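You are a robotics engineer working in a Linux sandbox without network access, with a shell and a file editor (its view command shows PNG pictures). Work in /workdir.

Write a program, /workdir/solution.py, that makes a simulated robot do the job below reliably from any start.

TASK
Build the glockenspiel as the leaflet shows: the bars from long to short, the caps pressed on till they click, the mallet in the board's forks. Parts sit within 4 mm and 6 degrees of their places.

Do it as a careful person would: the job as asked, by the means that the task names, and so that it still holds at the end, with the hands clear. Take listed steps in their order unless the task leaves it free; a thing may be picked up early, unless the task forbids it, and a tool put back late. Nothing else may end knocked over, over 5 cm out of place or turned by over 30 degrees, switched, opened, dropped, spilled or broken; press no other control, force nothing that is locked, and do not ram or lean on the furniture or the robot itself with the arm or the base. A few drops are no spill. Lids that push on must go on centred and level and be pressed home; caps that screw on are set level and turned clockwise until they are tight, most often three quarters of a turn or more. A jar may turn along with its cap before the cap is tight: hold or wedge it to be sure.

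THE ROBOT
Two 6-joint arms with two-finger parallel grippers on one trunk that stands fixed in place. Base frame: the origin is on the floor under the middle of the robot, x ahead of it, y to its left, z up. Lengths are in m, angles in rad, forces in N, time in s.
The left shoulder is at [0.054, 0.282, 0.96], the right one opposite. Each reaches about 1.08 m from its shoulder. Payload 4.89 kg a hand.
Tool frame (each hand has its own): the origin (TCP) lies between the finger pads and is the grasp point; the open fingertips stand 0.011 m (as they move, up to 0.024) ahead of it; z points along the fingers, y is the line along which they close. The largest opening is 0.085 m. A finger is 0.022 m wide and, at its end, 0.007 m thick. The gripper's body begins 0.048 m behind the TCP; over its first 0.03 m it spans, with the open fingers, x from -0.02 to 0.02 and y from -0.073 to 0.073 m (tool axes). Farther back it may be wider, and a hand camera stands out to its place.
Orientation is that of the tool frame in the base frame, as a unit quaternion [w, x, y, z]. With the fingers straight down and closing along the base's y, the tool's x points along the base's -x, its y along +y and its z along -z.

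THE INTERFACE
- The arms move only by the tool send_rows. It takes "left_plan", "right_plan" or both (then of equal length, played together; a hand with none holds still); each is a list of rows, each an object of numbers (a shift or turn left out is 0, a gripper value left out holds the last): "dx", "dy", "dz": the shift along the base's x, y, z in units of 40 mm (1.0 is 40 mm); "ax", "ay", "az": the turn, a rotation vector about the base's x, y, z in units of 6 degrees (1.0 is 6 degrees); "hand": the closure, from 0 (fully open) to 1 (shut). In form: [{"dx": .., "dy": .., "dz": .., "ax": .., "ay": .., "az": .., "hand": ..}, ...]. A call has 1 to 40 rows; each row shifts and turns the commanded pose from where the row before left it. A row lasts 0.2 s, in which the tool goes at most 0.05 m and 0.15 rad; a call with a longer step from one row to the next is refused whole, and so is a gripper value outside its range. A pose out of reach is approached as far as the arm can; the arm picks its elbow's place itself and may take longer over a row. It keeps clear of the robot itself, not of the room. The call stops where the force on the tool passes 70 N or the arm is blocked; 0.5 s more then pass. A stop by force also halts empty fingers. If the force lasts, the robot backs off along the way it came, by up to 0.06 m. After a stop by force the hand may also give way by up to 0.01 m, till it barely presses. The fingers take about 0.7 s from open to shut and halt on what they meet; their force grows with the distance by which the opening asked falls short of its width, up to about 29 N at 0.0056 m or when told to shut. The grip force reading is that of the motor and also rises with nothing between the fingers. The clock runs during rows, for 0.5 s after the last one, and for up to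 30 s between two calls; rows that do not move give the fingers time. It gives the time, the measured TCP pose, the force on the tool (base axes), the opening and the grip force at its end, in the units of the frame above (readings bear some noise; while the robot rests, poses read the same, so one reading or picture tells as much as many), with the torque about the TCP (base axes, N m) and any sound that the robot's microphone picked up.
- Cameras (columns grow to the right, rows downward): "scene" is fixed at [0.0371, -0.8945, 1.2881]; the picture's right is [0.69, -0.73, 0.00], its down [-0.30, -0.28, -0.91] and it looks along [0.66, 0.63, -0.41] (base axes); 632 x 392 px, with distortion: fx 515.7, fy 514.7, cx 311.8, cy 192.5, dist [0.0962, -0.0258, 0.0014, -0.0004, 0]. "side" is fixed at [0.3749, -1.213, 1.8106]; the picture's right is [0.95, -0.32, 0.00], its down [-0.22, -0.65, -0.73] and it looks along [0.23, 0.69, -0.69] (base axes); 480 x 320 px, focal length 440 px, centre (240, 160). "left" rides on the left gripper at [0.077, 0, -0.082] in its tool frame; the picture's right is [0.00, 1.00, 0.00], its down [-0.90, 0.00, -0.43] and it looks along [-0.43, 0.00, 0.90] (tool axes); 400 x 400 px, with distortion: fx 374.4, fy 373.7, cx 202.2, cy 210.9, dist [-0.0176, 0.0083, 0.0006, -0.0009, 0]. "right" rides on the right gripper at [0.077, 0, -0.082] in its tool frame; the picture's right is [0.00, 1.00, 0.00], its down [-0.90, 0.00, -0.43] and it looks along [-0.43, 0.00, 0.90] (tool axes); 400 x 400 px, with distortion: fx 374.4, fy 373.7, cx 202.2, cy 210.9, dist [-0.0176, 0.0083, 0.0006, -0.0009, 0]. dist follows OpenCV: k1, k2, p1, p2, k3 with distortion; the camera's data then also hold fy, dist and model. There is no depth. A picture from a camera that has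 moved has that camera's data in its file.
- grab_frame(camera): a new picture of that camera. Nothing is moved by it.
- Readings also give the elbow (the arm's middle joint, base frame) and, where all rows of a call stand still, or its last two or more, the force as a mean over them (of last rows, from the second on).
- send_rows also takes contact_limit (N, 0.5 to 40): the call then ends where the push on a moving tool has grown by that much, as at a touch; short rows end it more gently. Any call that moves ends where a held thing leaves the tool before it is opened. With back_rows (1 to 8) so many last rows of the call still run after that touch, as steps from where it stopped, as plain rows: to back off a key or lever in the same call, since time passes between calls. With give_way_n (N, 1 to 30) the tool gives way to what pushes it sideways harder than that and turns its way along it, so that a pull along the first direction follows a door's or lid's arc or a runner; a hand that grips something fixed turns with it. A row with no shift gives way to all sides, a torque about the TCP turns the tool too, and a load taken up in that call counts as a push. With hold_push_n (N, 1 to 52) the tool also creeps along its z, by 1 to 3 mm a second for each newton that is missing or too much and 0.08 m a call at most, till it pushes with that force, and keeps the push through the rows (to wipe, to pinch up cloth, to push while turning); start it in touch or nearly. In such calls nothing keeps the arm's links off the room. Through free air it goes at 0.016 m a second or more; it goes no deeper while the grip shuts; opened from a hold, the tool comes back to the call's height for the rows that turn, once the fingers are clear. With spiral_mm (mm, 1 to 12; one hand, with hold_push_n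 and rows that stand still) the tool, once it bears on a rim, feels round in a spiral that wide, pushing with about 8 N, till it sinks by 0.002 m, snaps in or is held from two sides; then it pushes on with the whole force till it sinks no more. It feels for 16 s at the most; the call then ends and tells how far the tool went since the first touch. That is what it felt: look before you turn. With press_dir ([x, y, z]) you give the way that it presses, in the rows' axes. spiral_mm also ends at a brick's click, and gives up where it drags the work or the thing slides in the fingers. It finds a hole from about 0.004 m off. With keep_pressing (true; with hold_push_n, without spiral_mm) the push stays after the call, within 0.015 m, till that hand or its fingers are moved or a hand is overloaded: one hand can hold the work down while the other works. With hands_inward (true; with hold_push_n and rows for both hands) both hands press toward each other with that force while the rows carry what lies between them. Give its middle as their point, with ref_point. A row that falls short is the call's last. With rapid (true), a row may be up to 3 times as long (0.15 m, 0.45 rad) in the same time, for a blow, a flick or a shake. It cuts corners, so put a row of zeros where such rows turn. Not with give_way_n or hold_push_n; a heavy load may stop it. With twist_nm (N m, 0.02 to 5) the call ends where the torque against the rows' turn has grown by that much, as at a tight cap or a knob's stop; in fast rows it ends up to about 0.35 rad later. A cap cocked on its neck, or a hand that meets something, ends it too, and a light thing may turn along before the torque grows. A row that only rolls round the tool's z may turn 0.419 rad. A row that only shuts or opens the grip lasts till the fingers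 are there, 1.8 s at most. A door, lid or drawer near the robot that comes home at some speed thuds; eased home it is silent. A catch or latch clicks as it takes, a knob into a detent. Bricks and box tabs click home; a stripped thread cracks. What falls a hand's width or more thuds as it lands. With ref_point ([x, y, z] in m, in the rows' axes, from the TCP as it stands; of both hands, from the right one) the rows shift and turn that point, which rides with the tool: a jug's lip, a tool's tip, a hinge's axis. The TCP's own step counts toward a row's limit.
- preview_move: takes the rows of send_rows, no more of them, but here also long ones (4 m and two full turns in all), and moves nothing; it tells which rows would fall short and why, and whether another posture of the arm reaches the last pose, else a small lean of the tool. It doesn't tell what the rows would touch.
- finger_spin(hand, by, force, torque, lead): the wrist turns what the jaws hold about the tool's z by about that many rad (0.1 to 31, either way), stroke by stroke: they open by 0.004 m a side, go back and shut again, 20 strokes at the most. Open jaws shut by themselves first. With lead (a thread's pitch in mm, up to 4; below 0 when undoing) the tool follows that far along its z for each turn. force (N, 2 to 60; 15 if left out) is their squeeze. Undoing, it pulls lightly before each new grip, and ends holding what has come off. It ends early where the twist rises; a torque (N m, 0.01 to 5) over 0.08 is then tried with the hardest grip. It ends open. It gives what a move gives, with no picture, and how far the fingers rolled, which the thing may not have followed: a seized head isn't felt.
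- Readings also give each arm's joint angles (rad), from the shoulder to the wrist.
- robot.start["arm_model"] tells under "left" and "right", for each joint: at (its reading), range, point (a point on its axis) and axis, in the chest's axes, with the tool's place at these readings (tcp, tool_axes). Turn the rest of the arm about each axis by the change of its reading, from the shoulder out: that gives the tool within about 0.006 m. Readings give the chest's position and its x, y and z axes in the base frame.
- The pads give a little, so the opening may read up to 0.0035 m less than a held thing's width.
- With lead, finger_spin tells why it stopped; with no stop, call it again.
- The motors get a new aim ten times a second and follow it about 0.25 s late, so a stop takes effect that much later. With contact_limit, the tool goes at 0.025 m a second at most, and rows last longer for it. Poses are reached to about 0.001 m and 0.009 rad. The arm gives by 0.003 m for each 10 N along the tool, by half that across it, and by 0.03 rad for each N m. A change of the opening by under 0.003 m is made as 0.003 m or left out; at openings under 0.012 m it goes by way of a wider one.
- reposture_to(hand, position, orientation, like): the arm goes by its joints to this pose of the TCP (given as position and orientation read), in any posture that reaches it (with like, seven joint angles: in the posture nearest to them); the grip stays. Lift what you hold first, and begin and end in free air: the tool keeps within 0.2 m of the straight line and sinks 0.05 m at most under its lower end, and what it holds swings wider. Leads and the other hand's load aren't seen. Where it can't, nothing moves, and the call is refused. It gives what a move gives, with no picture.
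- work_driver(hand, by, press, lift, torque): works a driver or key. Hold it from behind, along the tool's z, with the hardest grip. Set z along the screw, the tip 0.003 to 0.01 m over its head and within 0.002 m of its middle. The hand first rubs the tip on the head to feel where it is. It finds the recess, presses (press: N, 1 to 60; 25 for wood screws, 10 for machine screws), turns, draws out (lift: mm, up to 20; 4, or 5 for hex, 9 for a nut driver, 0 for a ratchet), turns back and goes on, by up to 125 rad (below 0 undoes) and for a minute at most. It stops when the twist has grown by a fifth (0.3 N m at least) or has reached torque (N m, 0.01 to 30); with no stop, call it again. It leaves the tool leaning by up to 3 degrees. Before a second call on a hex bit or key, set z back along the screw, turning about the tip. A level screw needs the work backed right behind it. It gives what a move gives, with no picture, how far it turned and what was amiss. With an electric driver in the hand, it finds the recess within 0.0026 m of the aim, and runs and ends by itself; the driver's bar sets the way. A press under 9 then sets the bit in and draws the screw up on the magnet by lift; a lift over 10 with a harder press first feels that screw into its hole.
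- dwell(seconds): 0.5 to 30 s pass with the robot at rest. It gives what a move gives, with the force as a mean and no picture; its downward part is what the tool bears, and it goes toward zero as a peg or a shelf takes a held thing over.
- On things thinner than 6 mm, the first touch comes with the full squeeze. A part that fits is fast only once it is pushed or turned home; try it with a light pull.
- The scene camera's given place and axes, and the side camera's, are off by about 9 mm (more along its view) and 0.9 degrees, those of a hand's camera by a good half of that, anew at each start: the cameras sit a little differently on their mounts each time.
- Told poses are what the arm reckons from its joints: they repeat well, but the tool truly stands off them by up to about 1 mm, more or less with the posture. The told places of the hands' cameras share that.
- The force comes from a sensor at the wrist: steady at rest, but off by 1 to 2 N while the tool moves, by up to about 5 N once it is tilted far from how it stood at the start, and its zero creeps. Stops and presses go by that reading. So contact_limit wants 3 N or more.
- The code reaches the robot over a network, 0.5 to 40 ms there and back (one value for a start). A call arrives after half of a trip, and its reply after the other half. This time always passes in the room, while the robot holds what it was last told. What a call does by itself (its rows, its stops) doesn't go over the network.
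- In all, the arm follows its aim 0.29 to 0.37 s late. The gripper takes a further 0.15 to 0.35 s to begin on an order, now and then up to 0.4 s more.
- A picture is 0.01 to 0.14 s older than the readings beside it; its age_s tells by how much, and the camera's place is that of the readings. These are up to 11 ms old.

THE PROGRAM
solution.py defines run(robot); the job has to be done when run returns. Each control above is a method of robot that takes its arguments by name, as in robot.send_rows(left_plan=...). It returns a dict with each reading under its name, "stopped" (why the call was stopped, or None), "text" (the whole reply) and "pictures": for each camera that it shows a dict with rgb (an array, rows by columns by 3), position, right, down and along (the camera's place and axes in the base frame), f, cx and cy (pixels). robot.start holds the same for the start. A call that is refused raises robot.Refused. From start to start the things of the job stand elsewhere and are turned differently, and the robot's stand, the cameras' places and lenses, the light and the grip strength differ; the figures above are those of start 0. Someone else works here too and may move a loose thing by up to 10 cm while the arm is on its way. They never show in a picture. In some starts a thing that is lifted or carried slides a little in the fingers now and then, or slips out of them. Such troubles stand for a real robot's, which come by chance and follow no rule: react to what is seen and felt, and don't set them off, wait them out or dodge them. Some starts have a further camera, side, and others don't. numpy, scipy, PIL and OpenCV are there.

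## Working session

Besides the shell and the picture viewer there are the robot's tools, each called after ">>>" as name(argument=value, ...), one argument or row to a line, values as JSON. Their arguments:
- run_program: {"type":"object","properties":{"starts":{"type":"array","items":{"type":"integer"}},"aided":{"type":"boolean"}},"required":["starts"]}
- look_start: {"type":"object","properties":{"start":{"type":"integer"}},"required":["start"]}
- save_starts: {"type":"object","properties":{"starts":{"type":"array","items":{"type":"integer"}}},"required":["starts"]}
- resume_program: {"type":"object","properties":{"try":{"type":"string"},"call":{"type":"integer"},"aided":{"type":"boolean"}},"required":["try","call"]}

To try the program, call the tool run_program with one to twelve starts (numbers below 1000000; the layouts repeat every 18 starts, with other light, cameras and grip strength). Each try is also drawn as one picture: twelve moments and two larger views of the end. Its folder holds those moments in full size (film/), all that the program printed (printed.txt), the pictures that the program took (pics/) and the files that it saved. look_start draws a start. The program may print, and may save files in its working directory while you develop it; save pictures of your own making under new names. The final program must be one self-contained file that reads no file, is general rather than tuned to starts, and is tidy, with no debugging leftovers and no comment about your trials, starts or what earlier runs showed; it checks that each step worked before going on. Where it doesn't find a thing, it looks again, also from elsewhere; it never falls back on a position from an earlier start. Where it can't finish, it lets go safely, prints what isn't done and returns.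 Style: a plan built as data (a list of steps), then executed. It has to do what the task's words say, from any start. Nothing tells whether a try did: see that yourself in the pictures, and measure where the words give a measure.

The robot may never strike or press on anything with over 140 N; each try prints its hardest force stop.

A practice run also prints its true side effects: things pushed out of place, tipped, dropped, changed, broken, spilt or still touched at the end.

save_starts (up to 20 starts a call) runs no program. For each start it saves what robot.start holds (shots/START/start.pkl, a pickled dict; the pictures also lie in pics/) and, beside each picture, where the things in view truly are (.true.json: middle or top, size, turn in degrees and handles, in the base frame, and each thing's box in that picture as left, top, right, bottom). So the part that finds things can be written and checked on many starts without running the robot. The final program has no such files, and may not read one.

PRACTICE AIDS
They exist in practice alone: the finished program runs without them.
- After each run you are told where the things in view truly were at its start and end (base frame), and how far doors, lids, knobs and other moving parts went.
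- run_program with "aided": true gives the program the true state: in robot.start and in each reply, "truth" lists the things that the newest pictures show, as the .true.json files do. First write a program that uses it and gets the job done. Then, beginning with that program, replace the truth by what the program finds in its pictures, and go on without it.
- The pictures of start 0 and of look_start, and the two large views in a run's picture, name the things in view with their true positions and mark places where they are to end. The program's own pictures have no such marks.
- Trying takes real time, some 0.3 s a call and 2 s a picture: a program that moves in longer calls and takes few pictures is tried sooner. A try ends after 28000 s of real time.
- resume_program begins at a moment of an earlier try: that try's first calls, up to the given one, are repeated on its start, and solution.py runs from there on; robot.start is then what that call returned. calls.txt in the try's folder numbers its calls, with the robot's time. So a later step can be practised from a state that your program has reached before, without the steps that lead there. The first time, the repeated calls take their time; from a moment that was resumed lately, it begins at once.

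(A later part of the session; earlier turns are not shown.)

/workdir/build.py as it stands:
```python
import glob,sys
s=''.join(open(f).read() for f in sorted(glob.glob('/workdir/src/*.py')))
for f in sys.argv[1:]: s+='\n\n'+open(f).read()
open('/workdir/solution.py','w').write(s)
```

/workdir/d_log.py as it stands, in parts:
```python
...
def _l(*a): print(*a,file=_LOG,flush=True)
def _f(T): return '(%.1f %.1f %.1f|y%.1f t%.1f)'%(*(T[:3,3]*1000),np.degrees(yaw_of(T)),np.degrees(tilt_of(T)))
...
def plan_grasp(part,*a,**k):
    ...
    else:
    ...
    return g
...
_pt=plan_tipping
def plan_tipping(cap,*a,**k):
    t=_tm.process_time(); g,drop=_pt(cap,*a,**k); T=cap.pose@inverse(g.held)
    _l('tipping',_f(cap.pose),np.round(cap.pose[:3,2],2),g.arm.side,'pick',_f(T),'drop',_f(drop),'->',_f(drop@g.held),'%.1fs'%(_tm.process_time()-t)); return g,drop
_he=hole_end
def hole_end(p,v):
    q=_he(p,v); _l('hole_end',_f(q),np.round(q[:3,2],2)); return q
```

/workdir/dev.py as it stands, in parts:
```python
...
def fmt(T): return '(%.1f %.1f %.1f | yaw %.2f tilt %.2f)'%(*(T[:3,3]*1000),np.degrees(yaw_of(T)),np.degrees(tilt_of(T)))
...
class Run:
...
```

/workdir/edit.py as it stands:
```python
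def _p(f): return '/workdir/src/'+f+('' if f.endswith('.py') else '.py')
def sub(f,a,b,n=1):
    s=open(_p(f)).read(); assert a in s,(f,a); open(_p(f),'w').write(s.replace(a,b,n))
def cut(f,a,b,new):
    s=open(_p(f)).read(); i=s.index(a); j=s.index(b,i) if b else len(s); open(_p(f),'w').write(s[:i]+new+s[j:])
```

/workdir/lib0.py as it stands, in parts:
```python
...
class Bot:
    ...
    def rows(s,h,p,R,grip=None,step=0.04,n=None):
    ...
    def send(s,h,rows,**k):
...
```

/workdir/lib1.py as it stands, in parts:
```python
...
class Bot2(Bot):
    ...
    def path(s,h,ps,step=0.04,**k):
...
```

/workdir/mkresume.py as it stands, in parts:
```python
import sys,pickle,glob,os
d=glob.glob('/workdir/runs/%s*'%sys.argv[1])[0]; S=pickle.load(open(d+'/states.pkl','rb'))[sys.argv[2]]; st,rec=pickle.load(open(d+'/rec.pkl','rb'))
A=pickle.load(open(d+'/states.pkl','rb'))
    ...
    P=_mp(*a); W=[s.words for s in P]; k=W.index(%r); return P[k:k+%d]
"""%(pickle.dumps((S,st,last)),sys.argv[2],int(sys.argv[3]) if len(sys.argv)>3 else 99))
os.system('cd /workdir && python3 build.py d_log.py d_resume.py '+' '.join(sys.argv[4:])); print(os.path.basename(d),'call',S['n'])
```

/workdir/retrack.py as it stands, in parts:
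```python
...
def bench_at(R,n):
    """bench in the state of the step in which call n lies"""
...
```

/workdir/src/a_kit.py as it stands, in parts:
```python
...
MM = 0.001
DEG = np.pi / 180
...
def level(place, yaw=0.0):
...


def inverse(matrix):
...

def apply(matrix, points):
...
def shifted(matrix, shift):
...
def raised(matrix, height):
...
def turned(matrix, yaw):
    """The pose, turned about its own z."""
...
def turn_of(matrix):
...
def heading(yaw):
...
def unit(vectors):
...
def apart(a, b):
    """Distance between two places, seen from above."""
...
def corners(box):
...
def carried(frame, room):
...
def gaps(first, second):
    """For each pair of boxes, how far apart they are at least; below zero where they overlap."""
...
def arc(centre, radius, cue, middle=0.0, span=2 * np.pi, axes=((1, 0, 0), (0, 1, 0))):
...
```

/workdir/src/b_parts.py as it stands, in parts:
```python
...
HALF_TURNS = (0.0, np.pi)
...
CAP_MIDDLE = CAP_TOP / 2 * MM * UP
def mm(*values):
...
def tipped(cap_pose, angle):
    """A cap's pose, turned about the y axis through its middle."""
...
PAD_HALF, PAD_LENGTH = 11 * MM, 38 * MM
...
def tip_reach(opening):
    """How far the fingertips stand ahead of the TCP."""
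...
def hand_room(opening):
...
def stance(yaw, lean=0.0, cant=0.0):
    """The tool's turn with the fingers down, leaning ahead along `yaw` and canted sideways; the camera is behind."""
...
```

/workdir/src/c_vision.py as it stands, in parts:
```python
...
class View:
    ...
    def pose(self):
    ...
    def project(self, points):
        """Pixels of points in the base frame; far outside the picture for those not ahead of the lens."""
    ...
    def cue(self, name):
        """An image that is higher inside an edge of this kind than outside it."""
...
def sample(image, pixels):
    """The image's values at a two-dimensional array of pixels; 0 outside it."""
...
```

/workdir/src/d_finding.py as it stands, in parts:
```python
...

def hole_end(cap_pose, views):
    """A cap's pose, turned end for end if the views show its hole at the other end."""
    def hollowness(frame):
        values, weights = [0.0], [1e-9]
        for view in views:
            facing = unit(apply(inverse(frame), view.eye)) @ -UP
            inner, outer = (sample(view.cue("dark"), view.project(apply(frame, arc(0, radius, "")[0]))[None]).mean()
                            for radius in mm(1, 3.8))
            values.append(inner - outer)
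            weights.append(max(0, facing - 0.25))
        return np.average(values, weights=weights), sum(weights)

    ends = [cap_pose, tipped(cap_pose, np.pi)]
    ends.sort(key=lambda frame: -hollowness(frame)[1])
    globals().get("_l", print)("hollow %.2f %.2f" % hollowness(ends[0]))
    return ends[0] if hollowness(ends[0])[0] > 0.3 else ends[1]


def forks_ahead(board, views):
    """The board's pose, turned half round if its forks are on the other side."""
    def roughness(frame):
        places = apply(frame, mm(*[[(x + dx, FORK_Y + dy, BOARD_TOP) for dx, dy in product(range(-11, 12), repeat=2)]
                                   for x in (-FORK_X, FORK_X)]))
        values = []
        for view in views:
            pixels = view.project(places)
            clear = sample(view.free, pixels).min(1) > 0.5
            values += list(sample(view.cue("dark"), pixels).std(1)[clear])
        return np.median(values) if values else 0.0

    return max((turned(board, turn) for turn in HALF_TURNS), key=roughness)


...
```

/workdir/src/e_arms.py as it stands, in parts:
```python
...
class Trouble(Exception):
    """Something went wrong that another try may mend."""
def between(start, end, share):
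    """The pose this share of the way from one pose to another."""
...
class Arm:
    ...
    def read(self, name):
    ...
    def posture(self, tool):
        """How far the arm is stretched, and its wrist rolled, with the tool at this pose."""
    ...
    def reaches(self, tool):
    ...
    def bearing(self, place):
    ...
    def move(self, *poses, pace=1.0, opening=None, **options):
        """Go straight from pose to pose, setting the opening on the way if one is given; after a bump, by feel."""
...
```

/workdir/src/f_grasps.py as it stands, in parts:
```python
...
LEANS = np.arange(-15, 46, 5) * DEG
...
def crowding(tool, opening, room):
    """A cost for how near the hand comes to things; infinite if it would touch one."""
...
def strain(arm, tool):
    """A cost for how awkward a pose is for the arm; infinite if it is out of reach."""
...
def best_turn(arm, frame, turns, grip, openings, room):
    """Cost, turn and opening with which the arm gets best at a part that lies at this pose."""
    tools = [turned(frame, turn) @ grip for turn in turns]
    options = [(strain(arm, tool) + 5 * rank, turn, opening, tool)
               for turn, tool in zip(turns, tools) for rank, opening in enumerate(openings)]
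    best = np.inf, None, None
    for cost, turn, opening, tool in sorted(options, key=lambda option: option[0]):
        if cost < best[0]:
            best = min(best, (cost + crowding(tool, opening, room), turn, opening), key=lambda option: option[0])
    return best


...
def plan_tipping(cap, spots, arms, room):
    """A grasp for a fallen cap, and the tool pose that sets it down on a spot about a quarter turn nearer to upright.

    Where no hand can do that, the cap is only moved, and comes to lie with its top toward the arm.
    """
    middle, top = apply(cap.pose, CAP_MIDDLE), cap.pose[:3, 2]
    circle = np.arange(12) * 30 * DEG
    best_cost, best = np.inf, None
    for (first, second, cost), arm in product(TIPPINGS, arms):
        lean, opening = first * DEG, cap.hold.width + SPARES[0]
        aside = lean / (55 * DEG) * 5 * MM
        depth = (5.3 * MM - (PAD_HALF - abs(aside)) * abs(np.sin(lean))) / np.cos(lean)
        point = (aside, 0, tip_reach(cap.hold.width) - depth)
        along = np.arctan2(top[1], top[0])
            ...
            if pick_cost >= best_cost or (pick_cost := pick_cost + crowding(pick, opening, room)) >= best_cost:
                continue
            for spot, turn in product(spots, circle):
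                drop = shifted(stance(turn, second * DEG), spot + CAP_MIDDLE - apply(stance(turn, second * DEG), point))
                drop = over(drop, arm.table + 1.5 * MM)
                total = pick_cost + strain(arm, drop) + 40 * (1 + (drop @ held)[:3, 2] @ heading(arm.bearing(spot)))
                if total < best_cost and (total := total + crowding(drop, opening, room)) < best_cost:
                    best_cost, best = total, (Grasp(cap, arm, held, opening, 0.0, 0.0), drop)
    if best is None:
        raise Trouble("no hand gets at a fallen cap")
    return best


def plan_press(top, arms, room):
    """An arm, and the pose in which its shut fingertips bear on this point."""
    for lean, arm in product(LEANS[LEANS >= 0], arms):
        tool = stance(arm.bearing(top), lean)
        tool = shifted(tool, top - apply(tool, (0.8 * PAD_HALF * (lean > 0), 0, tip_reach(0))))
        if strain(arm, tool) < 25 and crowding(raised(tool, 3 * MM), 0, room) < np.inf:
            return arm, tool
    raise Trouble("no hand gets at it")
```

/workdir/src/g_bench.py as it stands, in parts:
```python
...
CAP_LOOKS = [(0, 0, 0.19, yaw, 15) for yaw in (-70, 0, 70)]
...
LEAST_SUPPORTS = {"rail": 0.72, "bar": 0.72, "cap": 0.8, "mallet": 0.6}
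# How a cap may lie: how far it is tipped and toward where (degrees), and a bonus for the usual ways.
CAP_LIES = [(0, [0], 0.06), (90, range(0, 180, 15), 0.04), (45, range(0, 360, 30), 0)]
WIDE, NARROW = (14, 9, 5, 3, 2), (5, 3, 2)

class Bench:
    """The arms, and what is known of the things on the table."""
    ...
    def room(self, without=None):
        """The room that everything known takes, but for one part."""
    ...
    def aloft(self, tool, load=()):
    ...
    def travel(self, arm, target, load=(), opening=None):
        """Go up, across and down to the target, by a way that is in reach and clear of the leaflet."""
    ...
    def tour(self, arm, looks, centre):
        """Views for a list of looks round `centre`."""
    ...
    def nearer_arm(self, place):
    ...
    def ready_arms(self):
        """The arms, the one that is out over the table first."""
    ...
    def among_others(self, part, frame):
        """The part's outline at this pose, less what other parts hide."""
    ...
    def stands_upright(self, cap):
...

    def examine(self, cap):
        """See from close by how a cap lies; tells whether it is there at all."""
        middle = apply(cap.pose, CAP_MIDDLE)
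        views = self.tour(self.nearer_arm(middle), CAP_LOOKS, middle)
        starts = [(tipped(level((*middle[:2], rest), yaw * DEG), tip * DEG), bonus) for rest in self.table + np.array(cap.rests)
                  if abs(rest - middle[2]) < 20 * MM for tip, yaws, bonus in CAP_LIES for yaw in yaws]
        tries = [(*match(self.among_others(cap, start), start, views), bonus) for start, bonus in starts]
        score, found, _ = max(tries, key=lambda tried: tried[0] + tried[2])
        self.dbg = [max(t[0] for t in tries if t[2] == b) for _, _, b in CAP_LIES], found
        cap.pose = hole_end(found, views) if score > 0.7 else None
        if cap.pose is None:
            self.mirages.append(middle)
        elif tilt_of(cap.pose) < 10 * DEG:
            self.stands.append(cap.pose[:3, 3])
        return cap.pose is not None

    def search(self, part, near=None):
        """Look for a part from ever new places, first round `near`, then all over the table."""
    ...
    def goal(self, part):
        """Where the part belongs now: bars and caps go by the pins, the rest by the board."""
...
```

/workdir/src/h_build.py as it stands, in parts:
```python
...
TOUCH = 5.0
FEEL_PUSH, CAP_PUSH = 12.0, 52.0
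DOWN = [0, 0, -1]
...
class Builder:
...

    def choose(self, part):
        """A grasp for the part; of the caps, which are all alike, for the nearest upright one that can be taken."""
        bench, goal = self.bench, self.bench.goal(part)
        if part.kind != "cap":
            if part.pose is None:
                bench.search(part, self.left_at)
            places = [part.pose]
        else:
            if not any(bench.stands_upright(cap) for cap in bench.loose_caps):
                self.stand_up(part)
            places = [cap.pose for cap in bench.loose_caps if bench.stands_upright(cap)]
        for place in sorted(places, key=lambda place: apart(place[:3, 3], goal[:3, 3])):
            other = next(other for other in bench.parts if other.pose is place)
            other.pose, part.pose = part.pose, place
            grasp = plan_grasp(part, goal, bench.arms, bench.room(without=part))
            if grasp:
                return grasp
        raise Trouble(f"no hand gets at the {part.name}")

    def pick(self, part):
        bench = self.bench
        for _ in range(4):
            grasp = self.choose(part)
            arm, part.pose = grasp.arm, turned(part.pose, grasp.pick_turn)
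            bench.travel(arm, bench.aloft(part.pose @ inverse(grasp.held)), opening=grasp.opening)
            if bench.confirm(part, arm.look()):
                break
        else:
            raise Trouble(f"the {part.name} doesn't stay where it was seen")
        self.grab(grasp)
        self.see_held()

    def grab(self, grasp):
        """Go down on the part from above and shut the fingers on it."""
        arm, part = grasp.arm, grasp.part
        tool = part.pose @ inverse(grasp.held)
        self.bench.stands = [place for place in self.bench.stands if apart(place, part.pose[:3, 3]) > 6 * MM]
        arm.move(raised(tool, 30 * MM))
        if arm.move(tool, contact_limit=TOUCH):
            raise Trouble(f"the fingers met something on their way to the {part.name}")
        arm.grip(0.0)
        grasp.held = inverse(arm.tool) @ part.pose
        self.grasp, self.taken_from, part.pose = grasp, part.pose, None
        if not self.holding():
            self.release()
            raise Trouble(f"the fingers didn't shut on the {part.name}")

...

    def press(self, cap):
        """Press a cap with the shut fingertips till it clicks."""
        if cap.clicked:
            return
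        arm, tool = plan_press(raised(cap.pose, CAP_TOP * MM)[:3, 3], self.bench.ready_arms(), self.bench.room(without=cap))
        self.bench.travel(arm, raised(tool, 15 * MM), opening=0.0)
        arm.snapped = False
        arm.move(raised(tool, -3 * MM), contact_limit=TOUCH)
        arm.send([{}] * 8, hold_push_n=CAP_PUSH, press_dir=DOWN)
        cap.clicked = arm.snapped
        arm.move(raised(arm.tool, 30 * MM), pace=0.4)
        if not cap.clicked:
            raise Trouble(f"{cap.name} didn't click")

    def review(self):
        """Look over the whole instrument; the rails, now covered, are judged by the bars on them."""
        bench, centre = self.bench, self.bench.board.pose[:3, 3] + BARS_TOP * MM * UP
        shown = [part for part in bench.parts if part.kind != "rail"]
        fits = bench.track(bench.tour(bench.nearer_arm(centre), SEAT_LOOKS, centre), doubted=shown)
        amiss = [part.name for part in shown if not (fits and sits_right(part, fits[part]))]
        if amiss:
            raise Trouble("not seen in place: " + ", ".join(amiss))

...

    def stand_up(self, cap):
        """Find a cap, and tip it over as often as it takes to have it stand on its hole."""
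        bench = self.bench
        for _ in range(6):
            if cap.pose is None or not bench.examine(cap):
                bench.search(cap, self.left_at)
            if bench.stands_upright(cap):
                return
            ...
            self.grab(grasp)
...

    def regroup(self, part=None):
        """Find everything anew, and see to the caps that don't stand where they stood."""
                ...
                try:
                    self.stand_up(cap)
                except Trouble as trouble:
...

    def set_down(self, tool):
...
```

```bash
cd /workdir; cat > /tmp/t.py <<'E'
import sys; sys.path.insert(0,'/workdir')
from retrack import *
R=Run('022'); b=bench_at(R,540); arm=b.arms[1]; b.busy=arm; arm.reading=R.rec[542][2]
cap=b.caps[3]; cap.pose=level((1.0958,-.2682,.7199))
for c in b.caps[4:]: c.pose=None
g=plan_grasp(cap,b.goal(cap),b.arms,b.room(without=cap)); print(g.arm.side,np.degrees(g.seat_turn))
end=b.aloft(raised(turned(b.goal(cap),g.seat_turn),.05)@inverse(g.held),g.load); start=arm.tool
print(fmt(start),fmt(end)); print([(np.round(f[:3,3]*1000),np.round(x*1000)) for f,x in b.leaflet], np.round(apply(b.leaflet[0][0],corners(b.leaflet[0][1]))*1000))
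shape=hand_room(arm.opening)+g.load
half=between(start,end,.5); inward=-heading(arm.bearing(half[:3,3]))
for turn in HALF_TURNS:
  for pull in (0,.05,.1,.15,.2):
    m=pose(half[:3,3]+pull*inward,turn_of(level((0,0,0),turn)@half))
    way=[between(*leg,s) for leg in ((start,m),(m,end)) for s in np.arange(1,7)/6]
    print(turn>0,pull,[int(gaps(carried(t,shape),b.leaflet).min()*1000) for t in way],''.join('.x'[not arm.reaches(t)] for t in way))
E
python3 /tmp/t.py
```

```text
right 150.0
(1089.0 -270.5 809.4 | yaw -164.62 tilt 140.13) (888.6 76.8 834.4 | yaw -118.46 tilt 140.00)
[(array([1113.,  162.,  875.]), array([[-222.,  193.],
       [-231.,  143.],
       [-100.,    2.]]))] [[1106.  385.  625.]
 [1018.  393.  676.]
 [1292.  367.  948.]
 [1204.  376.  999.]
 [1066.  -28.  625.]
 [ 978.  -19.  676.]
 [1252.  -45.  948.]
 [1165.  -37.  999.]]
False 0 [152, 128, 115, 99, 77, 66, 62, 65, 83, 102, 118, 133] ............
False 0.05 [156, 135, 125, 118, 103, 110, 97, 91, 103, 115, 124, 133] ............
False 0.1 [159, 142, 135, 132, 140, 153, 133, 117, 123, 128, 131, 133] ............
False 0.15 [163, 149, 157, 151, 176, 197, 169, 144, 142, 141, 137, 133] ............
False 0.2 [166, 162, 173, 180, 213, 241, 205, 170, 162, 154, 144, 133] ............
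True 0 [136, 91, 57, 9, -46, -84, -83, -23, 32, 63, 93, 133] .xxxxxxxxx..
True 0.05 [140, 103, 74, 39, -14, -45, -51, -6, 50, 76, 99, 133] .xxxxxxxxx..
True 0.1 [145, 114, 93, 66, 18, -6, -17, 9, 68, 90, 106, 133] ..xxxxxxxx..
True 0.15 [149, 125, 114, 92, 51, 32, 19, 29, 86, 105, 113, 133] ...xxxxxxx..
True 0.2 [154, 136, 134, 119, 84, 72, 55, 54, 104, 118, 119, 133] ...xxxxxx...
```

```bash
cd /workdir; cat > /tmp/t.py <<'E'
import sys; sys.path.insert(0,'/workdir')
from retrack import *
R=Run('022'); rows=R.rec[543][1]['right_plan']; last=None
for r in rows:
    if r!=last: print({k:round(v,2) for k,v in r.items()},rows.count(r)); last=r
b=bench_at(R,540); arm=b.arms[1]; arm.reading=R.rec[542][2]; T=arm.tool
for r in rows:
    p=T[:3,3]+np.array([r['dx'],r['dy'],r['dz']])*.04; T=pose(turn=np.array([r['ax'],r['ay'],r['az']])*6*DEG)@T; T[:3,3]=p
print(fmt(T),arm.posture(T)); print([fmt(c.pose) if c.pose is not None else None for c in b.caps])
print(R.rec[543][2]['stopped'], R.rec[543][2]['time_s']-R.rec[542][2]['time_s'])
E
python3 /tmp/t.py
```

```text
{'dx': -0.42, 'dy': 0.02, 'dz': -0.0, 'ax': -0.18, 'ay': 0.73, 'az': -0.02} 10
{'dx': 0.32, 'dy': 0.15, 'dz': -0.01, 'ax': -0.18, 'ay': 0.73, 'az': -0.02} 10
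{'dx': 0.0, 'dy': 0.0, 'dz': 0.0, 'ax': -0.0, 'ay': 0.0, 'az': 0.0} 1
(1048.3 -201.0 805.7 | yaw -167.51 tilt 130.00) (np.float64(1.1283313710792888), np.float64(-0.07224388811684072))
['(895.5 180.3 756.0 | yaw -88.46 tilt 0.06)', '(894.6 148.2 756.0 | yaw -88.46 tilt 0.06)', '(894.2 116.2 757.0 | yaw -88.46 tilt 0.13)', '(1095.8 -268.2 719.9 | yaw -0.00 tilt 0.00)', '(863.2 -77.2 729.3 | yaw 0.01 tilt 0.00)', '(816.2 -75.1 741.7 | yaw -179.98 tilt 133.70)', '(863.4 219.7 716.4 | yaw 135.36 tilt 38.56)', '(719.3 463.5 715.8 | yaw -134.37 tilt 45.08)']
None 2.900000000000091
```

```bash
cd /workdir; python3 - <<'E'
from edit import *
cut('g_bench','# How a cap may lie','WIDE, NARROW','''# How a cap may lie: how far it is tipped, and toward where (degrees).
CAP_LIES = [(0, 0), *product([90], range(0, 180, 15)), *product([45], range(0, 360, 30))]
''')
cut('g_bench','        starts = [(tipped(level(','        if cap.pose is None:\n            self.mirages','''        lies = [tipped(level((*middle[:2], rest), yaw * DEG), tip * DEG) for rest in self.table + np.array(cap.rests)
                if abs(rest - middle[2]) < 20 * MM for tip, yaw in CAP_LIES]
        score, found = max((match(self.among_others(cap, lie), lie, views) for lie in lies), key=lambda tried: tried[0])
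        cap.pose = hole_end(found, views) if score > 0.7 else None
''')
sub('d_finding','    globals().get("_l", print)("hollow %.2f %.2f" % hollowness(ends[0]))\n','')
cut('d_finding','def hole_end(','def forks_ahead','''def hole_end(cap_pose, views):
    """A cap's pose with its hole at the right end, going by the end that the views show better."""
    def facings(frame):
        return [max(1e-9, -unit(apply(inverse(frame), view.eye))[2] - 0.25) for view in views]

    def darkness(radius):
        ring = apply(shown, arc(0, radius, "dark")[0])
        return np.average([sample(view.cue("dark"), view.project(ring)[None]).mean() for view in views], weights=facings(shown))

    other, shown = sorted((cap_pose, tipped(cap_pose, np.pi)), key=lambda frame: sum(facings(frame)))
    return shown if darkness(MM) - darkness(3.8 * MM) > 0.3 else other


''')
sub('f_grasps','''    if best is None:
        raise Trouble("no hand gets at a fallen cap")
    return best
''','''    return best
''')
sub('f_grasps','''    Where no hand can do that, the cap is only moved, and comes to lie with its top toward the arm.
''','''    Where no hand can do that, the cap is only moved, and comes to lie with its top toward the arm.
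    None if it can't be taken at all.
''')
cut('f_grasps','def plan_press(','','''def plan_press(top, arms, room):
    """An arm, and the pose in which its shut fingertips bear on this point."""
    for yaw, lean, arm in product(np.array([0, 30, -30, 60, -60, 90]) * DEG, LEANS[LEANS >= 0], arms):
        tool = stance(arm.bearing(top) + yaw, lean)
        tool = shifted(tool, top - apply(tool, (0.8 * PAD_HALF * (lean > 0), 0, tip_reach(0))))
        if strain(arm, tool) < 25 + 4 * yaw ** 2 and crowding(raised(tool, 3 * MM), 0, room) < np.inf:
            return arm, tool
    raise Trouble("no hand gets at the cap's top")


def way_out(middle, room):
    """The level shift that takes a hemmed-in cap farthest from what stands round it."""
    def freedom(shift):
        way = [(level(middle + share * shift), mm((-5, 5), (-5, 5), (0, 5))) for share in (0.15, 0.3, 0.6, 1)]
        return np.clip(gaps(way, around).min(1), -20 * MM, 15 * MM) @ (4, 3, 2, 1)

    around = [(frame, box) for frame, box in room if apply(frame, corners(box))[:, 2].max() > middle[2] - 4 * MM]
    return max((40 * MM * heading(yaw) for yaw in np.arange(24) * 15 * DEG), key=freedom)
''')
cut('h_build','    def choose(self, part):','    def pick(self, part):','''    def easiest_grasp(self, part):
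        """A grasp for the part, or None; of the caps, which are all alike, for the nearest upright one."""
        bench, goal = self.bench, self.bench.goal(part)
        alike = [cap for cap in bench.loose_caps if bench.stands_upright(cap)] if part.kind == "cap" else [part]
        for place in sorted((other.pose for other in alike), key=lambda place: apart(place[:3, 3], goal[:3, 3])):
            other = next(other for other in bench.parts if other.pose is place)
            other.pose, part.pose = part.pose, place
            if grasp := plan_grasp(part, goal, bench.arms, bench.room(without=part)):
                return grasp
        return None

    def choose(self, part):
        if part.kind != "cap" and part.pose is None:
            self.bench.search(part, self.left_at)
        grasp = self.easiest_grasp(part)
        if grasp is None and part.kind == "cap":
            self.retrieve(part)
            grasp = self.easiest_grasp(part)
        if grasp is None:
            raise Trouble(f"no hand gets at the {part.name}")
        return grasp

''')
cut('h_build','    def press(self, cap):','    def review(self):','''    def touch_top(self, cap):
        """Set the shut fingertips of one hand on a cap; gives that arm."""
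        top = apply(cap.pose, CAP_MIDDLE) + CAP_MIDDLE
        arm, tool = plan_press(top, self.bench.ready_arms(), self.bench.room(without=cap))
        self.bench.travel(arm, raised(tool, 15 * MM), opening=0.0)
        arm.snapped = False
        arm.move(raised(tool, -3 * MM), contact_limit=TOUCH)
        return arm

    def press(self, cap):
        """Press a cap till it clicks."""
        if cap.clicked:
            return
        arm = self.touch_top(cap)
        arm.send([{}] * 8, hold_push_n=CAP_PUSH, press_dir=DOWN)
        cap.clicked = arm.snapped
        arm.move(raised(arm.tool, 30 * MM), pace=0.4)
        if not cap.clicked:
            raise Trouble(f"{cap.name} didn't click")

''')
cut('h_build','    def stand_up(self, cap):','    def regroup(','''    def retrieve(self, cap):
        """Find a cap, and work on it till it stands on its hole where it can be taken."""
        bench = self.bench
        for _ in range(7):
            if cap.pose is None or not bench.examine(cap):
                bench.search(cap, self.left_at)
            room = bench.room(without=cap)
            if bench.stands_upright(cap):
                if plan_grasp(cap, bench.goal(cap), bench.arms, room):
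                    return
                self.draw_out(cap)
            elif tipping := plan_tipping(cap, bench.vacant, bench.arms, room):
                self.tip_over(*tipping)
            else:
                self.draw_out(cap)
        raise Trouble("a fallen cap couldn't be stood up")

    def tip_over(self, grasp, drop):
        self.bench.travel(grasp.arm, self.bench.aloft(grasp.part.pose @ inverse(grasp.held)), opening=grasp.opening)
        self.grab(grasp)
        self.set_down(drop)

    def draw_out(self, cap):
        """Wipe a cap that the fingers can't get round out into the open."""
        middle = apply(cap.pose, CAP_MIDDLE)
        shift = way_out(middle, self.bench.room(without=cap))
        arm = self.touch_top(cap)
        self.bench.forget_stand(cap)
        cap.pose, self.left_at = None, middle + shift
        arm.move(shifted(arm.tool, shift), pace=0.08, hold_push_n=WIPE_PUSH, press_dir=DOWN)
        arm.move(raised(arm.tool, 40 * MM), pace=0.4)

''')
sub('h_build','self.stand_up(cap)','self.retrieve(cap)')
sub('h_build','FEEL_PUSH, CAP_PUSH = 12.0, 52.0','WIPE_PUSH, FEEL_PUSH, CAP_PUSH = 3.0, 12.0, 52.0')
sub('h_build','''        self.bench.stands = [place for place in self.bench.stands if apart(place, part.pose[:3, 3]) > 6 * MM]
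''','''        self.bench.forget_stand(part)
''')
sub('g_bench','''    def examine(self, cap):''','''    def forget_stand(self, part):
        self.stands = [place for place in self.stands if apart(part.pose[:3, 3], place) > 6 * MM]

    def examine(self, cap):''')
sub('g_bench','''        views = self.tour(self.nearer_arm(middle), CAP_LOOKS, middle)
''','''        views = self.tour(self.nearer_arm(middle), CAP_LOOKS, middle)
        self.forget_stand(cap)
''')
s=open('d_log.py').read()
s=s.replace("    t=_tm.process_time(); g,drop=_pt(cap,*a,**k); T=","    t=_tm.process_time(); r=_pt(cap,*a,**k)\n    if r is None: _l('tipping NONE',_f(cap.pose)); return None\n    g,drop=r; T=")
s+='''
_ex=Bench.examine; _ma=match; _SC=[]
def match(*a):
    r=_ma(*a); _SC.append(r[0]); return r
def _examine(b,cap):
    _SC.clear(); p=cap.pose; r=_ex(b,cap); _l('examined #%d'%_N[0],_f(p),'%.2f'%max(_SC),r); return r
Bench.examine=_examine
_wo=way_out
def way_out(m,r):
    s=_wo(m,r); _l('way_out',np.round(m*1000),np.round(s*1000)); return s
'''
open('d_log.py','w').write(s)
E
grep -n "STEP" runs/022_start8/log.txt | tail -3; cat runs/022_start8/calls.txt | sed -n '1,3p;$p' | cut -c1-150; echo "TRUTH='cap'" > d_truth.py; python3 mkresume.py 022_start8 "clear the hands" 2>&1 | tail -1
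```

```text
1164:STEP fit the cap 5 after #705
1488:STEP press cap 5 home after #905
1494:STEP clear the hands after #910
1 2.1 s send_rows
2 4.9 s send_rows
3 4.9 s grab_frame
1302 2057.2 s send_rows
022_start8 call 910
```

```bash
cd /workdir; python3 - <<'E'
s=open('mkresume.py').read()
s=s.replace("[sys.argv[2]]","[sys.argv[2].split('>')[0]]").replace("(pickle.dumps((S,st,last)),sys.argv[2],","(pickle.dumps((S,st,last)),sys.argv[2].split('>')[-1],")
s=s.replace("'call',S['n'])","'call',S['n']+len(open(d+'/calls.txt').read().strip().split(chr(10)))-len(rec))")
open('mkresume.py','w').write(s)
E
python3 mkresume.py 022_start8 "clear the hands>fit the cap 6" 99 d_truth.py; python3 -c "import solution"
```

```text
022_start8 call 1299
```

>>> resume_program(
  try="022_start8",
  call=1299,
  aided=true,
)

```text
start 8: the program ran to its end; ended at 2595 s after 329 calls; force stops 0; side effects: none; picture: runs/023_start8/film.png
truly, at the start (base frame, m): glockenspiel board middle [0.837, 0.064, 0.735], turned -88.0 degrees; red felted rail middle [0.796, -0.376, 0.739], turned -1.0 degrees; green felted rail middle [0.821, -0.261, 0.736], turned -4.0 degrees; red bar middle [0.706, 0.38, 0.734], turned -89.0 degrees; orange bar middle [0.918, 0.352, 0.734], turned -91.0 degrees; yellow bar middle [0.709, 0.271, 0.734], turned -89.0 degrees; green bar middle [0.92, 0.462, 0.734], turned -91.0 degrees; teal bar middle [0.916, 0.297, 0.734], turned -91.0 degrees; blue bar middle [0.705, 0.435, 0.734], turned -89.0 degrees; purple bar middle [0.919, 0.407, 0.734], turned -91.0 degrees; pink bar middle [0.708, 0.326, 0.734], turned -89.0 degrees; mallet middle [0.648, 0.04, 0.741], turned -84.0 degrees; pin cap middle [0.874, -0.174, 0.726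], turned -97.0 degrees; pin cap middle [0.713, -0.17, 0.726], turned -50.0 degrees; pin cap middle [0.758, -0.171, 0.726], turned 31.0 degrees; pin cap middle [0.703, -0.135, 0.726], turned 85.0 degrees
truly, at the end (base frame, m): glockenspiel board middle [0.837, 0.066, 0.735], turned -88.0 degrees; red felted rail middle [0.893, 0.068, 0.748], turned 88.0 degrees; green felted rail middle [0.818, 0.066, 0.745], turned 95.0 degrees; red bar middle [0.853, 0.178, 0.753], turned -89.0 degrees; orange bar middle [0.854, 0.148, 0.753], turned -88.0 degrees; yellow bar middle [0.855, 0.114, 0.753], turned -88.0 degrees; green bar middle [0.856, 0.083, 0.753], turned -88.0 degrees; teal bar middle [0.857, 0.051, 0.753], turned -88.0 degrees; blue bar middle [0.857, 0.018, 0.753], turned -87.0 degrees; purple bar middle [0.858, -0.014, 0.753], turned -88.0 degrees; pink bar middle [0.859, -0.045, 0.753], turned -87.0 degrees; mallet middle [0.742, 0.063, 0.746], turned -88.0 degrees; pin cap middle [0.891, 0.02, 0.763], turned 123.0 degrees; pin cap middle [0.897, 0.132, 0.761], turned -109.0 degrees; pin cap middle [0.89, -0.012, 0.763], turned 108.0 degrees; pin cap middle [0.895, 0.148, 0.763], turned 41.0 degrees
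Trying to fit the cap 8: it slipped out of the fingers.
Trying to check the instrument: not seen in place: cap 4, cap 5.
Trying to check the instrument: not seen in place: cap 4, cap 5.
Trying to check the instrument: not seen in place: cap 4, cap 5.
Trying to check the instrument: not seen in place: cap 4, cap 5.
Not done: check the instrument
```

```bash
cd /workdir; L=runs/023_start8/log.txt; grep -n "STEP\|TROUBLE\|DROP\|examined\|hole_end\|tipping\|^real\|way_out\|draw_out\|snap\|seated cap" $L | cut -c1-200 | head -90
```

```text
1:STEP fit the cap 6 after #0
10:hole_end (862.5 -78.6 728.1|y0.0 t0.0) [0. 0. 1.]
11:examined #7 (863.4 -77.2 729.4|y-0.0 t0.0) 0.92 True
13:way_out [863. -79. 735.] [-10. -39.   0.]
17:   #11 draw_out r n13 {'hold_push_n': 3.0, 'press_dir': [0, 0, -1]} t2075 [ 852.9 -118.1  760.2] F [0.8, 0.3, -0.2] w0.0   
18:   #12 draw_out r n3  t2077 [ 852.3 -118.3  799.9] F [1.0, -0.6, -0.3] w0.0   
31:hole_end (833.3 -123.5 726.3|y30.0 t90.0) [0.87 0.5  0.  ]
32:examined #21 (838.4 -120.0 719.8|y-0.0 t0.0) 0.96 True
33:tipping (833.3 -123.5 726.3|y30.0 t90.0) [0.87 0.5  0.  ] left pick (834.5 -112.5 747.3|y120.0 t150.0) drop (694.1 -140.4 746.4|y-150.0 t150.0) -> (705.1 -141.6 725.4|y102.5 t90.0) 0.3s
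52:hole_end (707.9 -139.0 726.3|y120.0 t90.0) [-0.5   0.87  0.  ]
53:examined #39 (705.7 -141.1 727.0|y-160.8 t89.9) 0.95 True
54:tipping (707.9 -139.0 726.3|y120.0 t90.0) [-0.5   0.87  0.  ] right pick (697.8 -121.6 745.8|y-60.0 t135.0) drop (685.1 -136.0 747.3|y180.0 t145.0) -> (700.7 -136.0 724.1|y0.0 t10.0) 0.2s
71:hole_end (697.8 -134.6 719.8|y0.0 t0.0) [0. 0. 1.]
72:examined #55 (701.4 -135.9 725.1|y-0.4 t10.3) 1.00 True
107:  seated cap 6 [74] (0.26 -0.22 0.89|-0.15 0.09 -0.00) sup 1.00 n26
108:STEP press cap 6 home after #74
111:   #77 press l n8 {'hold_push_n': 52.0, 'press_dir': [0, 0, -1]} t2204 [893.8  14.3 794.5] F [-12.3, 5.0, 50.7] w0.0  {'heard': 'snap'} 
113:STEP fit the cap 7 after #78
121:examined #85 (816.7 -75.2 741.3|y-136.6 t130.7) 0.62 False
136:hole_end (821.0 140.3 761.1|y-105.0 t90.0) [-0.26 -0.97 -0.  ]
137:examined #93 (819.4 135.2 754.6|y-0.0 t0.0) 0.86 True
138:tipping (821.0 140.3 761.1|y-105.0 t90.0) [-0.26 -0.97 -0.  ] left pick (815.1 118.3 778.6|y75.0 t125.0) drop (681.8 -127.1 746.1|y150.0 t145.0) -> (697.0 -135.8 723.3|y150.0 t0.0) 0.3s
156:hole_end (698.9 -134.0 719.8|y0.0 t0.0) [0. 0. 1.]
157:examined #110 (698.0 -136.1 723.5|y150.3 t0.4) 1.00 True
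185:  seated cap 7 [125] (0.55 0.50 0.06|-0.08 0.01 -0.04) sup 0.87 n23
186:STEP press cap 7 home after #125
189:   #128 press r n8 {'hold_push_n': 52.0, 'press_dir': [0, 0, -1]} t2294 [895.6  -9.8 794.5] F [-8.4, -3.7, 52.3] w0.0  {'heard': 'snap'} 
191:STEP fit the cap 8 after #129
200:examined #137 (678.8 462.1 716.2|y-133.7 t36.0) 0.66 False
213:hole_end (1099.9 -268.1 719.8|y0.0 t0.0) [0. 0. 1.]
214:examined #144 (1091.7 -262.4 718.6|y-0.0 t0.0) 0.93 True
229:TROUBLE #153 it slipped out of the fingers
275:hole_end (729.5 -211.9 719.8|y0.0 t0.0) [0. 0. 1.]
276:examined #185 (729.2 -211.7 719.9|y0.0 t0.0) 1.00 True
310:  seated cap 8 [203] (0.97 0.13 0.18|0.00 -0.14 -0.02) sup 0.96 n25
311:STEP press cap 8 home after #203
314:   #206 press r n8 {'hold_push_n': 52.0, 'press_dir': [0, 0, -1]} t2426 [893.7 -39.6 794.5] F [-11.9, -2.4, 51.7] w0.0  {'heard': 'snap'} 
316:STEP fit the mallet after #207
349:STEP check the instrument after #225
365:  seated cap 1 [227, 229, 231] (-0.74 0.45 0.62|0.03 -0.07 -0.00) sup 1.00 n78
366:  seated cap 2 [227, 229, 231] (-0.67 0.31 0.63|0.04 -0.05 0.01) sup 0.96 n75
367:  seated cap 3 [227, 229, 231] (-0.65 0.78 1.62|0.06 -0.05 -0.00) sup 0.94 n73
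368:  seated cap 4 [227, 229, 231] (-1.81 1.41 1.17|-0.11 -0.14 0.00) sup 0.31 n21
369:  seated cap 5 [227, 229, 231] (0.22 2.47 2.03|-0.17 0.09 0.00) sup 0.30 n20
370:  seated cap 6 [227, 229, 231] (-0.43 0.10 0.65|0.08 0.09 0.01) sup 0.99 n77
371:  seated cap 7 [227, 229, 231] (-0.41 0.07 0.57|0.24 0.16 0.00) sup 0.97 n76
372:  seated cap 8 [227, 229, 231] (-0.39 -0.00 0.64|0.31 -0.11 -0.01) sup 0.96 n76
374:TROUBLE #231 not seen in place: cap 4, cap 5
417:  seated cap 1 [259, 261, 263] (-0.67 0.36 0.66|0.07 -0.10 -0.01) sup 1.00 n78
418:  seated cap 2 [259, 261, 263] (-0.68 0.26 0.63|0.03 0.02 -0.00) sup 0.97 n75
419:  seated cap 3 [259, 261, 263] (-0.68 0.65 1.68|0.04 0.01 -0.01) sup 0.95 n74
420:  seated cap 4 [259, 261, 263] (-2.78 0.68 0.70|-0.04 -0.23 0.00) sup 0.33 n24
421:  seated cap 5 [259, 261, 263] (-0.59 2.40 1.83|-0.14 -0.03 0.00) sup 0.29 n19
422:  seated cap 6 [259, 261, 263] (-0.49 0.07 0.59|0.09 0.18 0.00) sup 0.99 n77
423:  seated cap 7 [259, 261, 263] (-0.47 -0.04 0.71|0.22 0.17 -0.01) sup 0.97 n76
424:  seated cap 8 [259, 261, 263] (-0.52 -0.06 0.66|0.33 -0.02 0.00) sup 0.96 n76
426:TROUBLE #263 not seen in place: cap 4, cap 5
469:  seated cap 1 [291, 293, 295] (-0.69 0.33 0.70|0.07 -0.08 -0.01) sup 1.00 n78
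470:  seated cap 2 [291, 293, 295] (-0.73 0.22 0.71|0.06 0.00 0.00) sup 0.98 n76
471:  seated cap 3 [291, 293, 295] (-0.66 0.68 1.68|0.12 -0.06 -0.01) sup 0.95 n74
472:  seated cap 4 [291, 293, 295] (-3.34 0.51 0.84|0.01 -0.42 0.01) sup 0.27 n20
473:  seated cap 5 [291, 293, 295] (-0.28 2.50 1.58|-0.17 0.01 0.00) sup 0.28 n19
474:  seated cap 6 [291, 293, 295] (-0.55 0.07 0.65|0.07 0.22 0.00) sup 1.00 n78
475:  seated cap 7 [291, 293, 295] (-0.51 -0.06 0.69|0.18 0.12 -0.01) sup 0.95 n75
476:  seated cap 8 [291, 293, 295] (-0.55 -0.06 0.68|0.31 0.07 -0.00) sup 0.96 n76
478:TROUBLE #295 not seen in place: cap 4, cap 5
521:  seated cap 1 [323, 325, 327] (-0.69 0.43 0.67|0.10 -0.09 -0.00) sup 0.99 n77
522:  seated cap 2 [323, 325, 327] (-0.72 0.31 0.72|0.03 0.06 0.00) sup 0.96 n75
523:  seated cap 3 [323, 325, 327] (-0.66 0.65 1.72|0.03 0.03 -0.00) sup 0.91 n71
524:  seated cap 4 [323, 325, 327] (-2.80 0.75 1.36|-0.01 -0.27 0.00) sup 0.30 n22
525:  seated cap 5 [323, 325, 327] (-0.09 2.51 1.89|-0.17 0.04 0.00) sup 0.30 n20
526:  seated cap 6 [323, 325, 327] (-0.47 0.07 0.64|0.14 0.12 0.00) sup 1.00 n78
527:  seated cap 7 [323, 325, 327] (-0.46 -0.05 0.75|0.26 0.15 -0.00) sup 0.97 n76
528:  seated cap 8 [323, 325, 327] (-0.51 -0.13 0.72|0.35 -0.02 -0.00) sup 0.96 n76
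530:TROUBLE #327 not seen in place: cap 4, cap 5
531:STEP clear the hands after #327
534:real 514 cpu 52
```

```bash
cd /workdir; L=runs/022_start8/log.txt; sed -n '1131,1164p;1457,1494p' $L | grep -v "truth\|look_at\|fit cand" | cut -c1-190
```

```text
plan cap 4 NONE (863.1 -77.3 729.4|y0.0 t0.0)
plan cap 4 (702.5 -134.7 719.6|y-0.0 t0.0) left lean 5 cant -0 x -1 open 29 turns 330 45 0.1s
   #687 travel l n13  t1682 [ 700.9 -134.6  805.6] F [0.3, 0.1, 0.9] w29.3   
  fit confirm cap 4 [688] (701.9 -135.9 718.6|y-30.0 t0.0) d (0.10 -1.40 -0.01|-0.00 -0.00 0.04) sup 1.00 n26
   #689 grab l n1  t1683 [ 700.8 -134.2  776.4] F [-0.6, 0.4, 0.8] w28.9   
   #690 grab l n1 {'contact_limit': 5.0} t1685 [ 700.8 -135.4  746.2] F [-0.6, 0.4, 0.6] w28.9   
   #691 grab l n1  t1686 [ 700.8 -135.3  746.4] F [-0.2, 0.1, 0.5] w12.3   
  fit see_held cap 4 [692] (701.6 -136.1 718.6|y-30.0 t0.1) d (-0.18 -0.25 -0.02|0.05 -0.04 -0.00) sup 0.44 n4
  fit see_held cap 4 [692] (702.0 -136.3 718.6|y-30.0 t0.0) d (0.26 -0.24 0.00|0.04 0.02 0.00) sup 0.33 n3
   #693 travel l n4  t1688 [ 701.3 -135.5  808.3] F [0.0, 0.3, 0.8] w12.3   
   #694 travel l n15  t1691 [891.5  84.  833.3] F [-0.4, 0.4, 0.7] w12.3   
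  fit see_held cap 4 [695] (891.8 82.3 805.5|y-43.5 t0.5) d (0.32 -1.03 0.02|0.19 0.05 0.00) sup 1.00 n9
  fit see_held cap 4 [695] (891.8 82.3 805.5|y-43.5 t0.5) d (0.32 -1.03 0.02|0.19 0.05 0.00) sup 1.00 n9
  track 14 [695] (835.8 64.7 719.0|y-88.5 t0.0) d (1.09 -0.94 0.41|-0.05 -0.00 -0.11) sup 0.85
   #696 settle l n2  t1693 [891.2  84.2 805.1] F [-0.4, -0.4, 1.1] w12.3   
  fit see_held cap 4 [697] (891.1 81.7 777.3|y-43.6 t0.5) d (-0.16 -0.65 -0.00|0.09 -0.06 -0.00) sup 1.00 n8
  fit see_held cap 4 [697] (891.2 81.8 777.3|y-43.6 t0.5) d (-0.15 -0.57 0.00|0.11 -0.02 -0.00) sup 1.00 n8
  track 14 [695, 697] (835.8 64.4 718.7|y-88.4 t0.2) d (0.22 0.01 0.12|-0.04 0.17 0.06) sup 0.84
   #698 lower l n1 {'contact_limit': 5.0} t1695 [891.4  84.3 784.4] F [0.5, 0.0, 1.5] w12.3 the force on the tool changed   
   #699 release l n1  t1697 [891.4  84.3 784.4] F [0.5, 0.2, 0.3] w20.0   
   #700 release l n4  t1698 [891.3  84.3 834.1] F [0.0, 0.1, 0.7] w20.0   
  track 15 [701] (835.6 64.7 718.9|y-88.5 t0.1) d (-0.30 -0.23 0.32|-0.06 -0.01 -0.10) sup 0.88
  seated cap 4 [701] (0.54 0.45 0.52|-0.11 -0.07 0.03) sup 1.00 n26
STEP press cap 4 home after #701
   #702 travel l n5  t1700 [897.9  78.7 808.6] F [-0.4, 0.5, 0.8] w0.0   
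   #703 press l n1 {'contact_limit': 5.0} t1702 [898.1  79.  796.1] F [-0.2, 0.5, 1.9] w0.0 the force on the tool changed   
   #704 press l n8 {'hold_push_n': 52.0, 'press_dir': [0, 0, -1]} t1704 [898.3  78.6 793.8] F [-9.9, 1.0, 51.0] w0.0  {'heard': 'snap'} 
   #705 press l n2  t1705 [898.4  79.1 794.7] F [0.9, -0.7, 2.9] w0.0   
STEP fit the cap 5 after #705
plan cap 5 NONE (863.4 -77.2 729.4|y-0.0 t0.0)
plan cap 5 (1049.4 -106.7 720.1|y-0.0 t0.0) right lean 40 cant -0 x -8 open 29 turns 15 120 0.3s
   #888 travel l n11  t2013 [ 433.3  489.5 1129.7] F [-0.6, 0.4, 0.5] w84.8   
   #889 travel r n21  t2018 [1042.7 -108.5  806.3] F [0.5, 0.4, -1.1] w29.3   
  fit confirm cap 5 [890] (1049.4 -106.4 719.9|y15.0 t0.0) d (0.16 0.32 0.01|0.00 -0.00 0.02) sup 1.00 n26
   #891 grab r n1  t2019 [1041.7 -109.4  778.3] F [-0.6, -0.4, -0.5] w29.3   
   #892 grab r n1 {'contact_limit': 5.0} t2020 [1042.1 -108.4  748.5] F [-0.5, 1.2, -0.7] w29.3   
   #893 grab r n1  t2022 [1042.1 -108.3  748.5] F [-0.4, 1.2, -0.5] w12.7   
  fit see_held cap 5 [894] (1049.5 -105.9 720.0|y15.0 t0.6) d (0.20 0.41 0.11|-0.12 -0.59 -0.00) sup 0.96 n12
  fit see_held cap 5 [894] (1049.5 -105.9 720.0|y15.0 t0.6) d (0.21 0.41 0.11|-0.12 -0.59 -0.00) sup 0.96 n12
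   #895 travel r n4  t2023 [1042.  -107.8  810.1] F [0.1, 0.6, -1.1] w12.7   
   #896 travel r n11  t2026 [885.5  46.7 834.9] F [0.8, 0.4, -0.7] w12.7   
  fit see_held cap 5 [897] (891.1 50.8 806.4|y31.5 t0.5) d (-0.46 0.18 0.10|0.01 -0.61 0.00) sup 1.00 n13
  fit see_held cap 5 [897] (891.1 50.8 806.4|y31.5 t0.5) d (-0.46 0.17 0.10|0.01 -0.62 0.00) sup 1.00 n13
  track 15 [897] (837.1 65.9 720.1|y-88.4 t0.1) d (-0.02 0.31 0.21|0.05 0.07 -0.06) sup 0.94
   #898 settle r n2  t2028 [885.9  47.4 807.6] F [0.2, 0.8, -0.5] w12.7   
   #899 settle r n4  t2029 [886.9  46.9 806.4] F [-0.8, -0.1, -0.8] w12.7   
   #900 settle r n4  t2030 [886.7  47.  806.9] F [0.4, -0.4, -0.5] w12.7   
  fit see_held cap 5 [901] (891.8 51.1 778.4|y31.6 t0.5) d (-0.09 0.17 0.15|-0.05 -0.78 -0.00) sup 0.96 n12
  fit see_held cap 5 [901] (891.8 51.1 778.4|y31.6 t0.5) d (-0.09 0.18 0.15|-0.05 -0.78 -0.00) sup 0.96 n12
  track 15 [897, 901] (837.2 66.1 719.8|y-88.4 t0.1) d (-0.20 0.12 -0.01|0.06 0.11 0.02) sup 0.94
   #902 lower r n1 {'contact_limit': 5.0} t2033 [886.9  47.4 786.7] F [-0.8, 0.1, 3.7] w12.7   
   #903 release r n1  t2035 [886.8  47.3 786.8] F [-0.2, 0.3, -0.6] w20.0   
   #904 release r n4  t2036 [886.5  47.  833.4] F [0.8, -1.0, -0.8] w20.0   
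  track 16 [905] (837.3 66.2 720.1|y-88.4 t0.1) d (-0.10 0.12 0.28|0.04 0.08 -0.03) sup 0.95
  seated cap 5 [905] (-0.19 0.77 1.64|0.16 -0.00 0.01) sup 1.00 n26
STEP press cap 5 home after #905
   #906 travel r n21  t2042 [ 438.6 -452.6 1129.7] F [0.9, -0.4, -0.9] w85.2   
   #907 travel l n19  t2046 [897.9  50.  811.2] F [0.8, 0.6, 0.5] w0.0   
   #908 press l n1 {'contact_limit': 5.0} t2048 [896.8  50.4 796.3] F [-0.2, 0.0, 2.1] w0.0 the force on the tool changed   
   #909 press l n8 {'hold_push_n': 52.0, 'press_dir': [0, 0, -1]} t2050 [897.4  50.8 794.3] F [-11.9, 5.0, 51.9] w0.0  {'heard': 'snap'} 
   #910 press l n2  t2051 [897.6  50.6 795.1] F [-1.4, 1.1, 5.2] w0.0   
STEP clear the hands after #910
```

```bash
cd /workdir
python3 build.py d_log.py; python3 -c "import solution"
```

```text
(no output)
```

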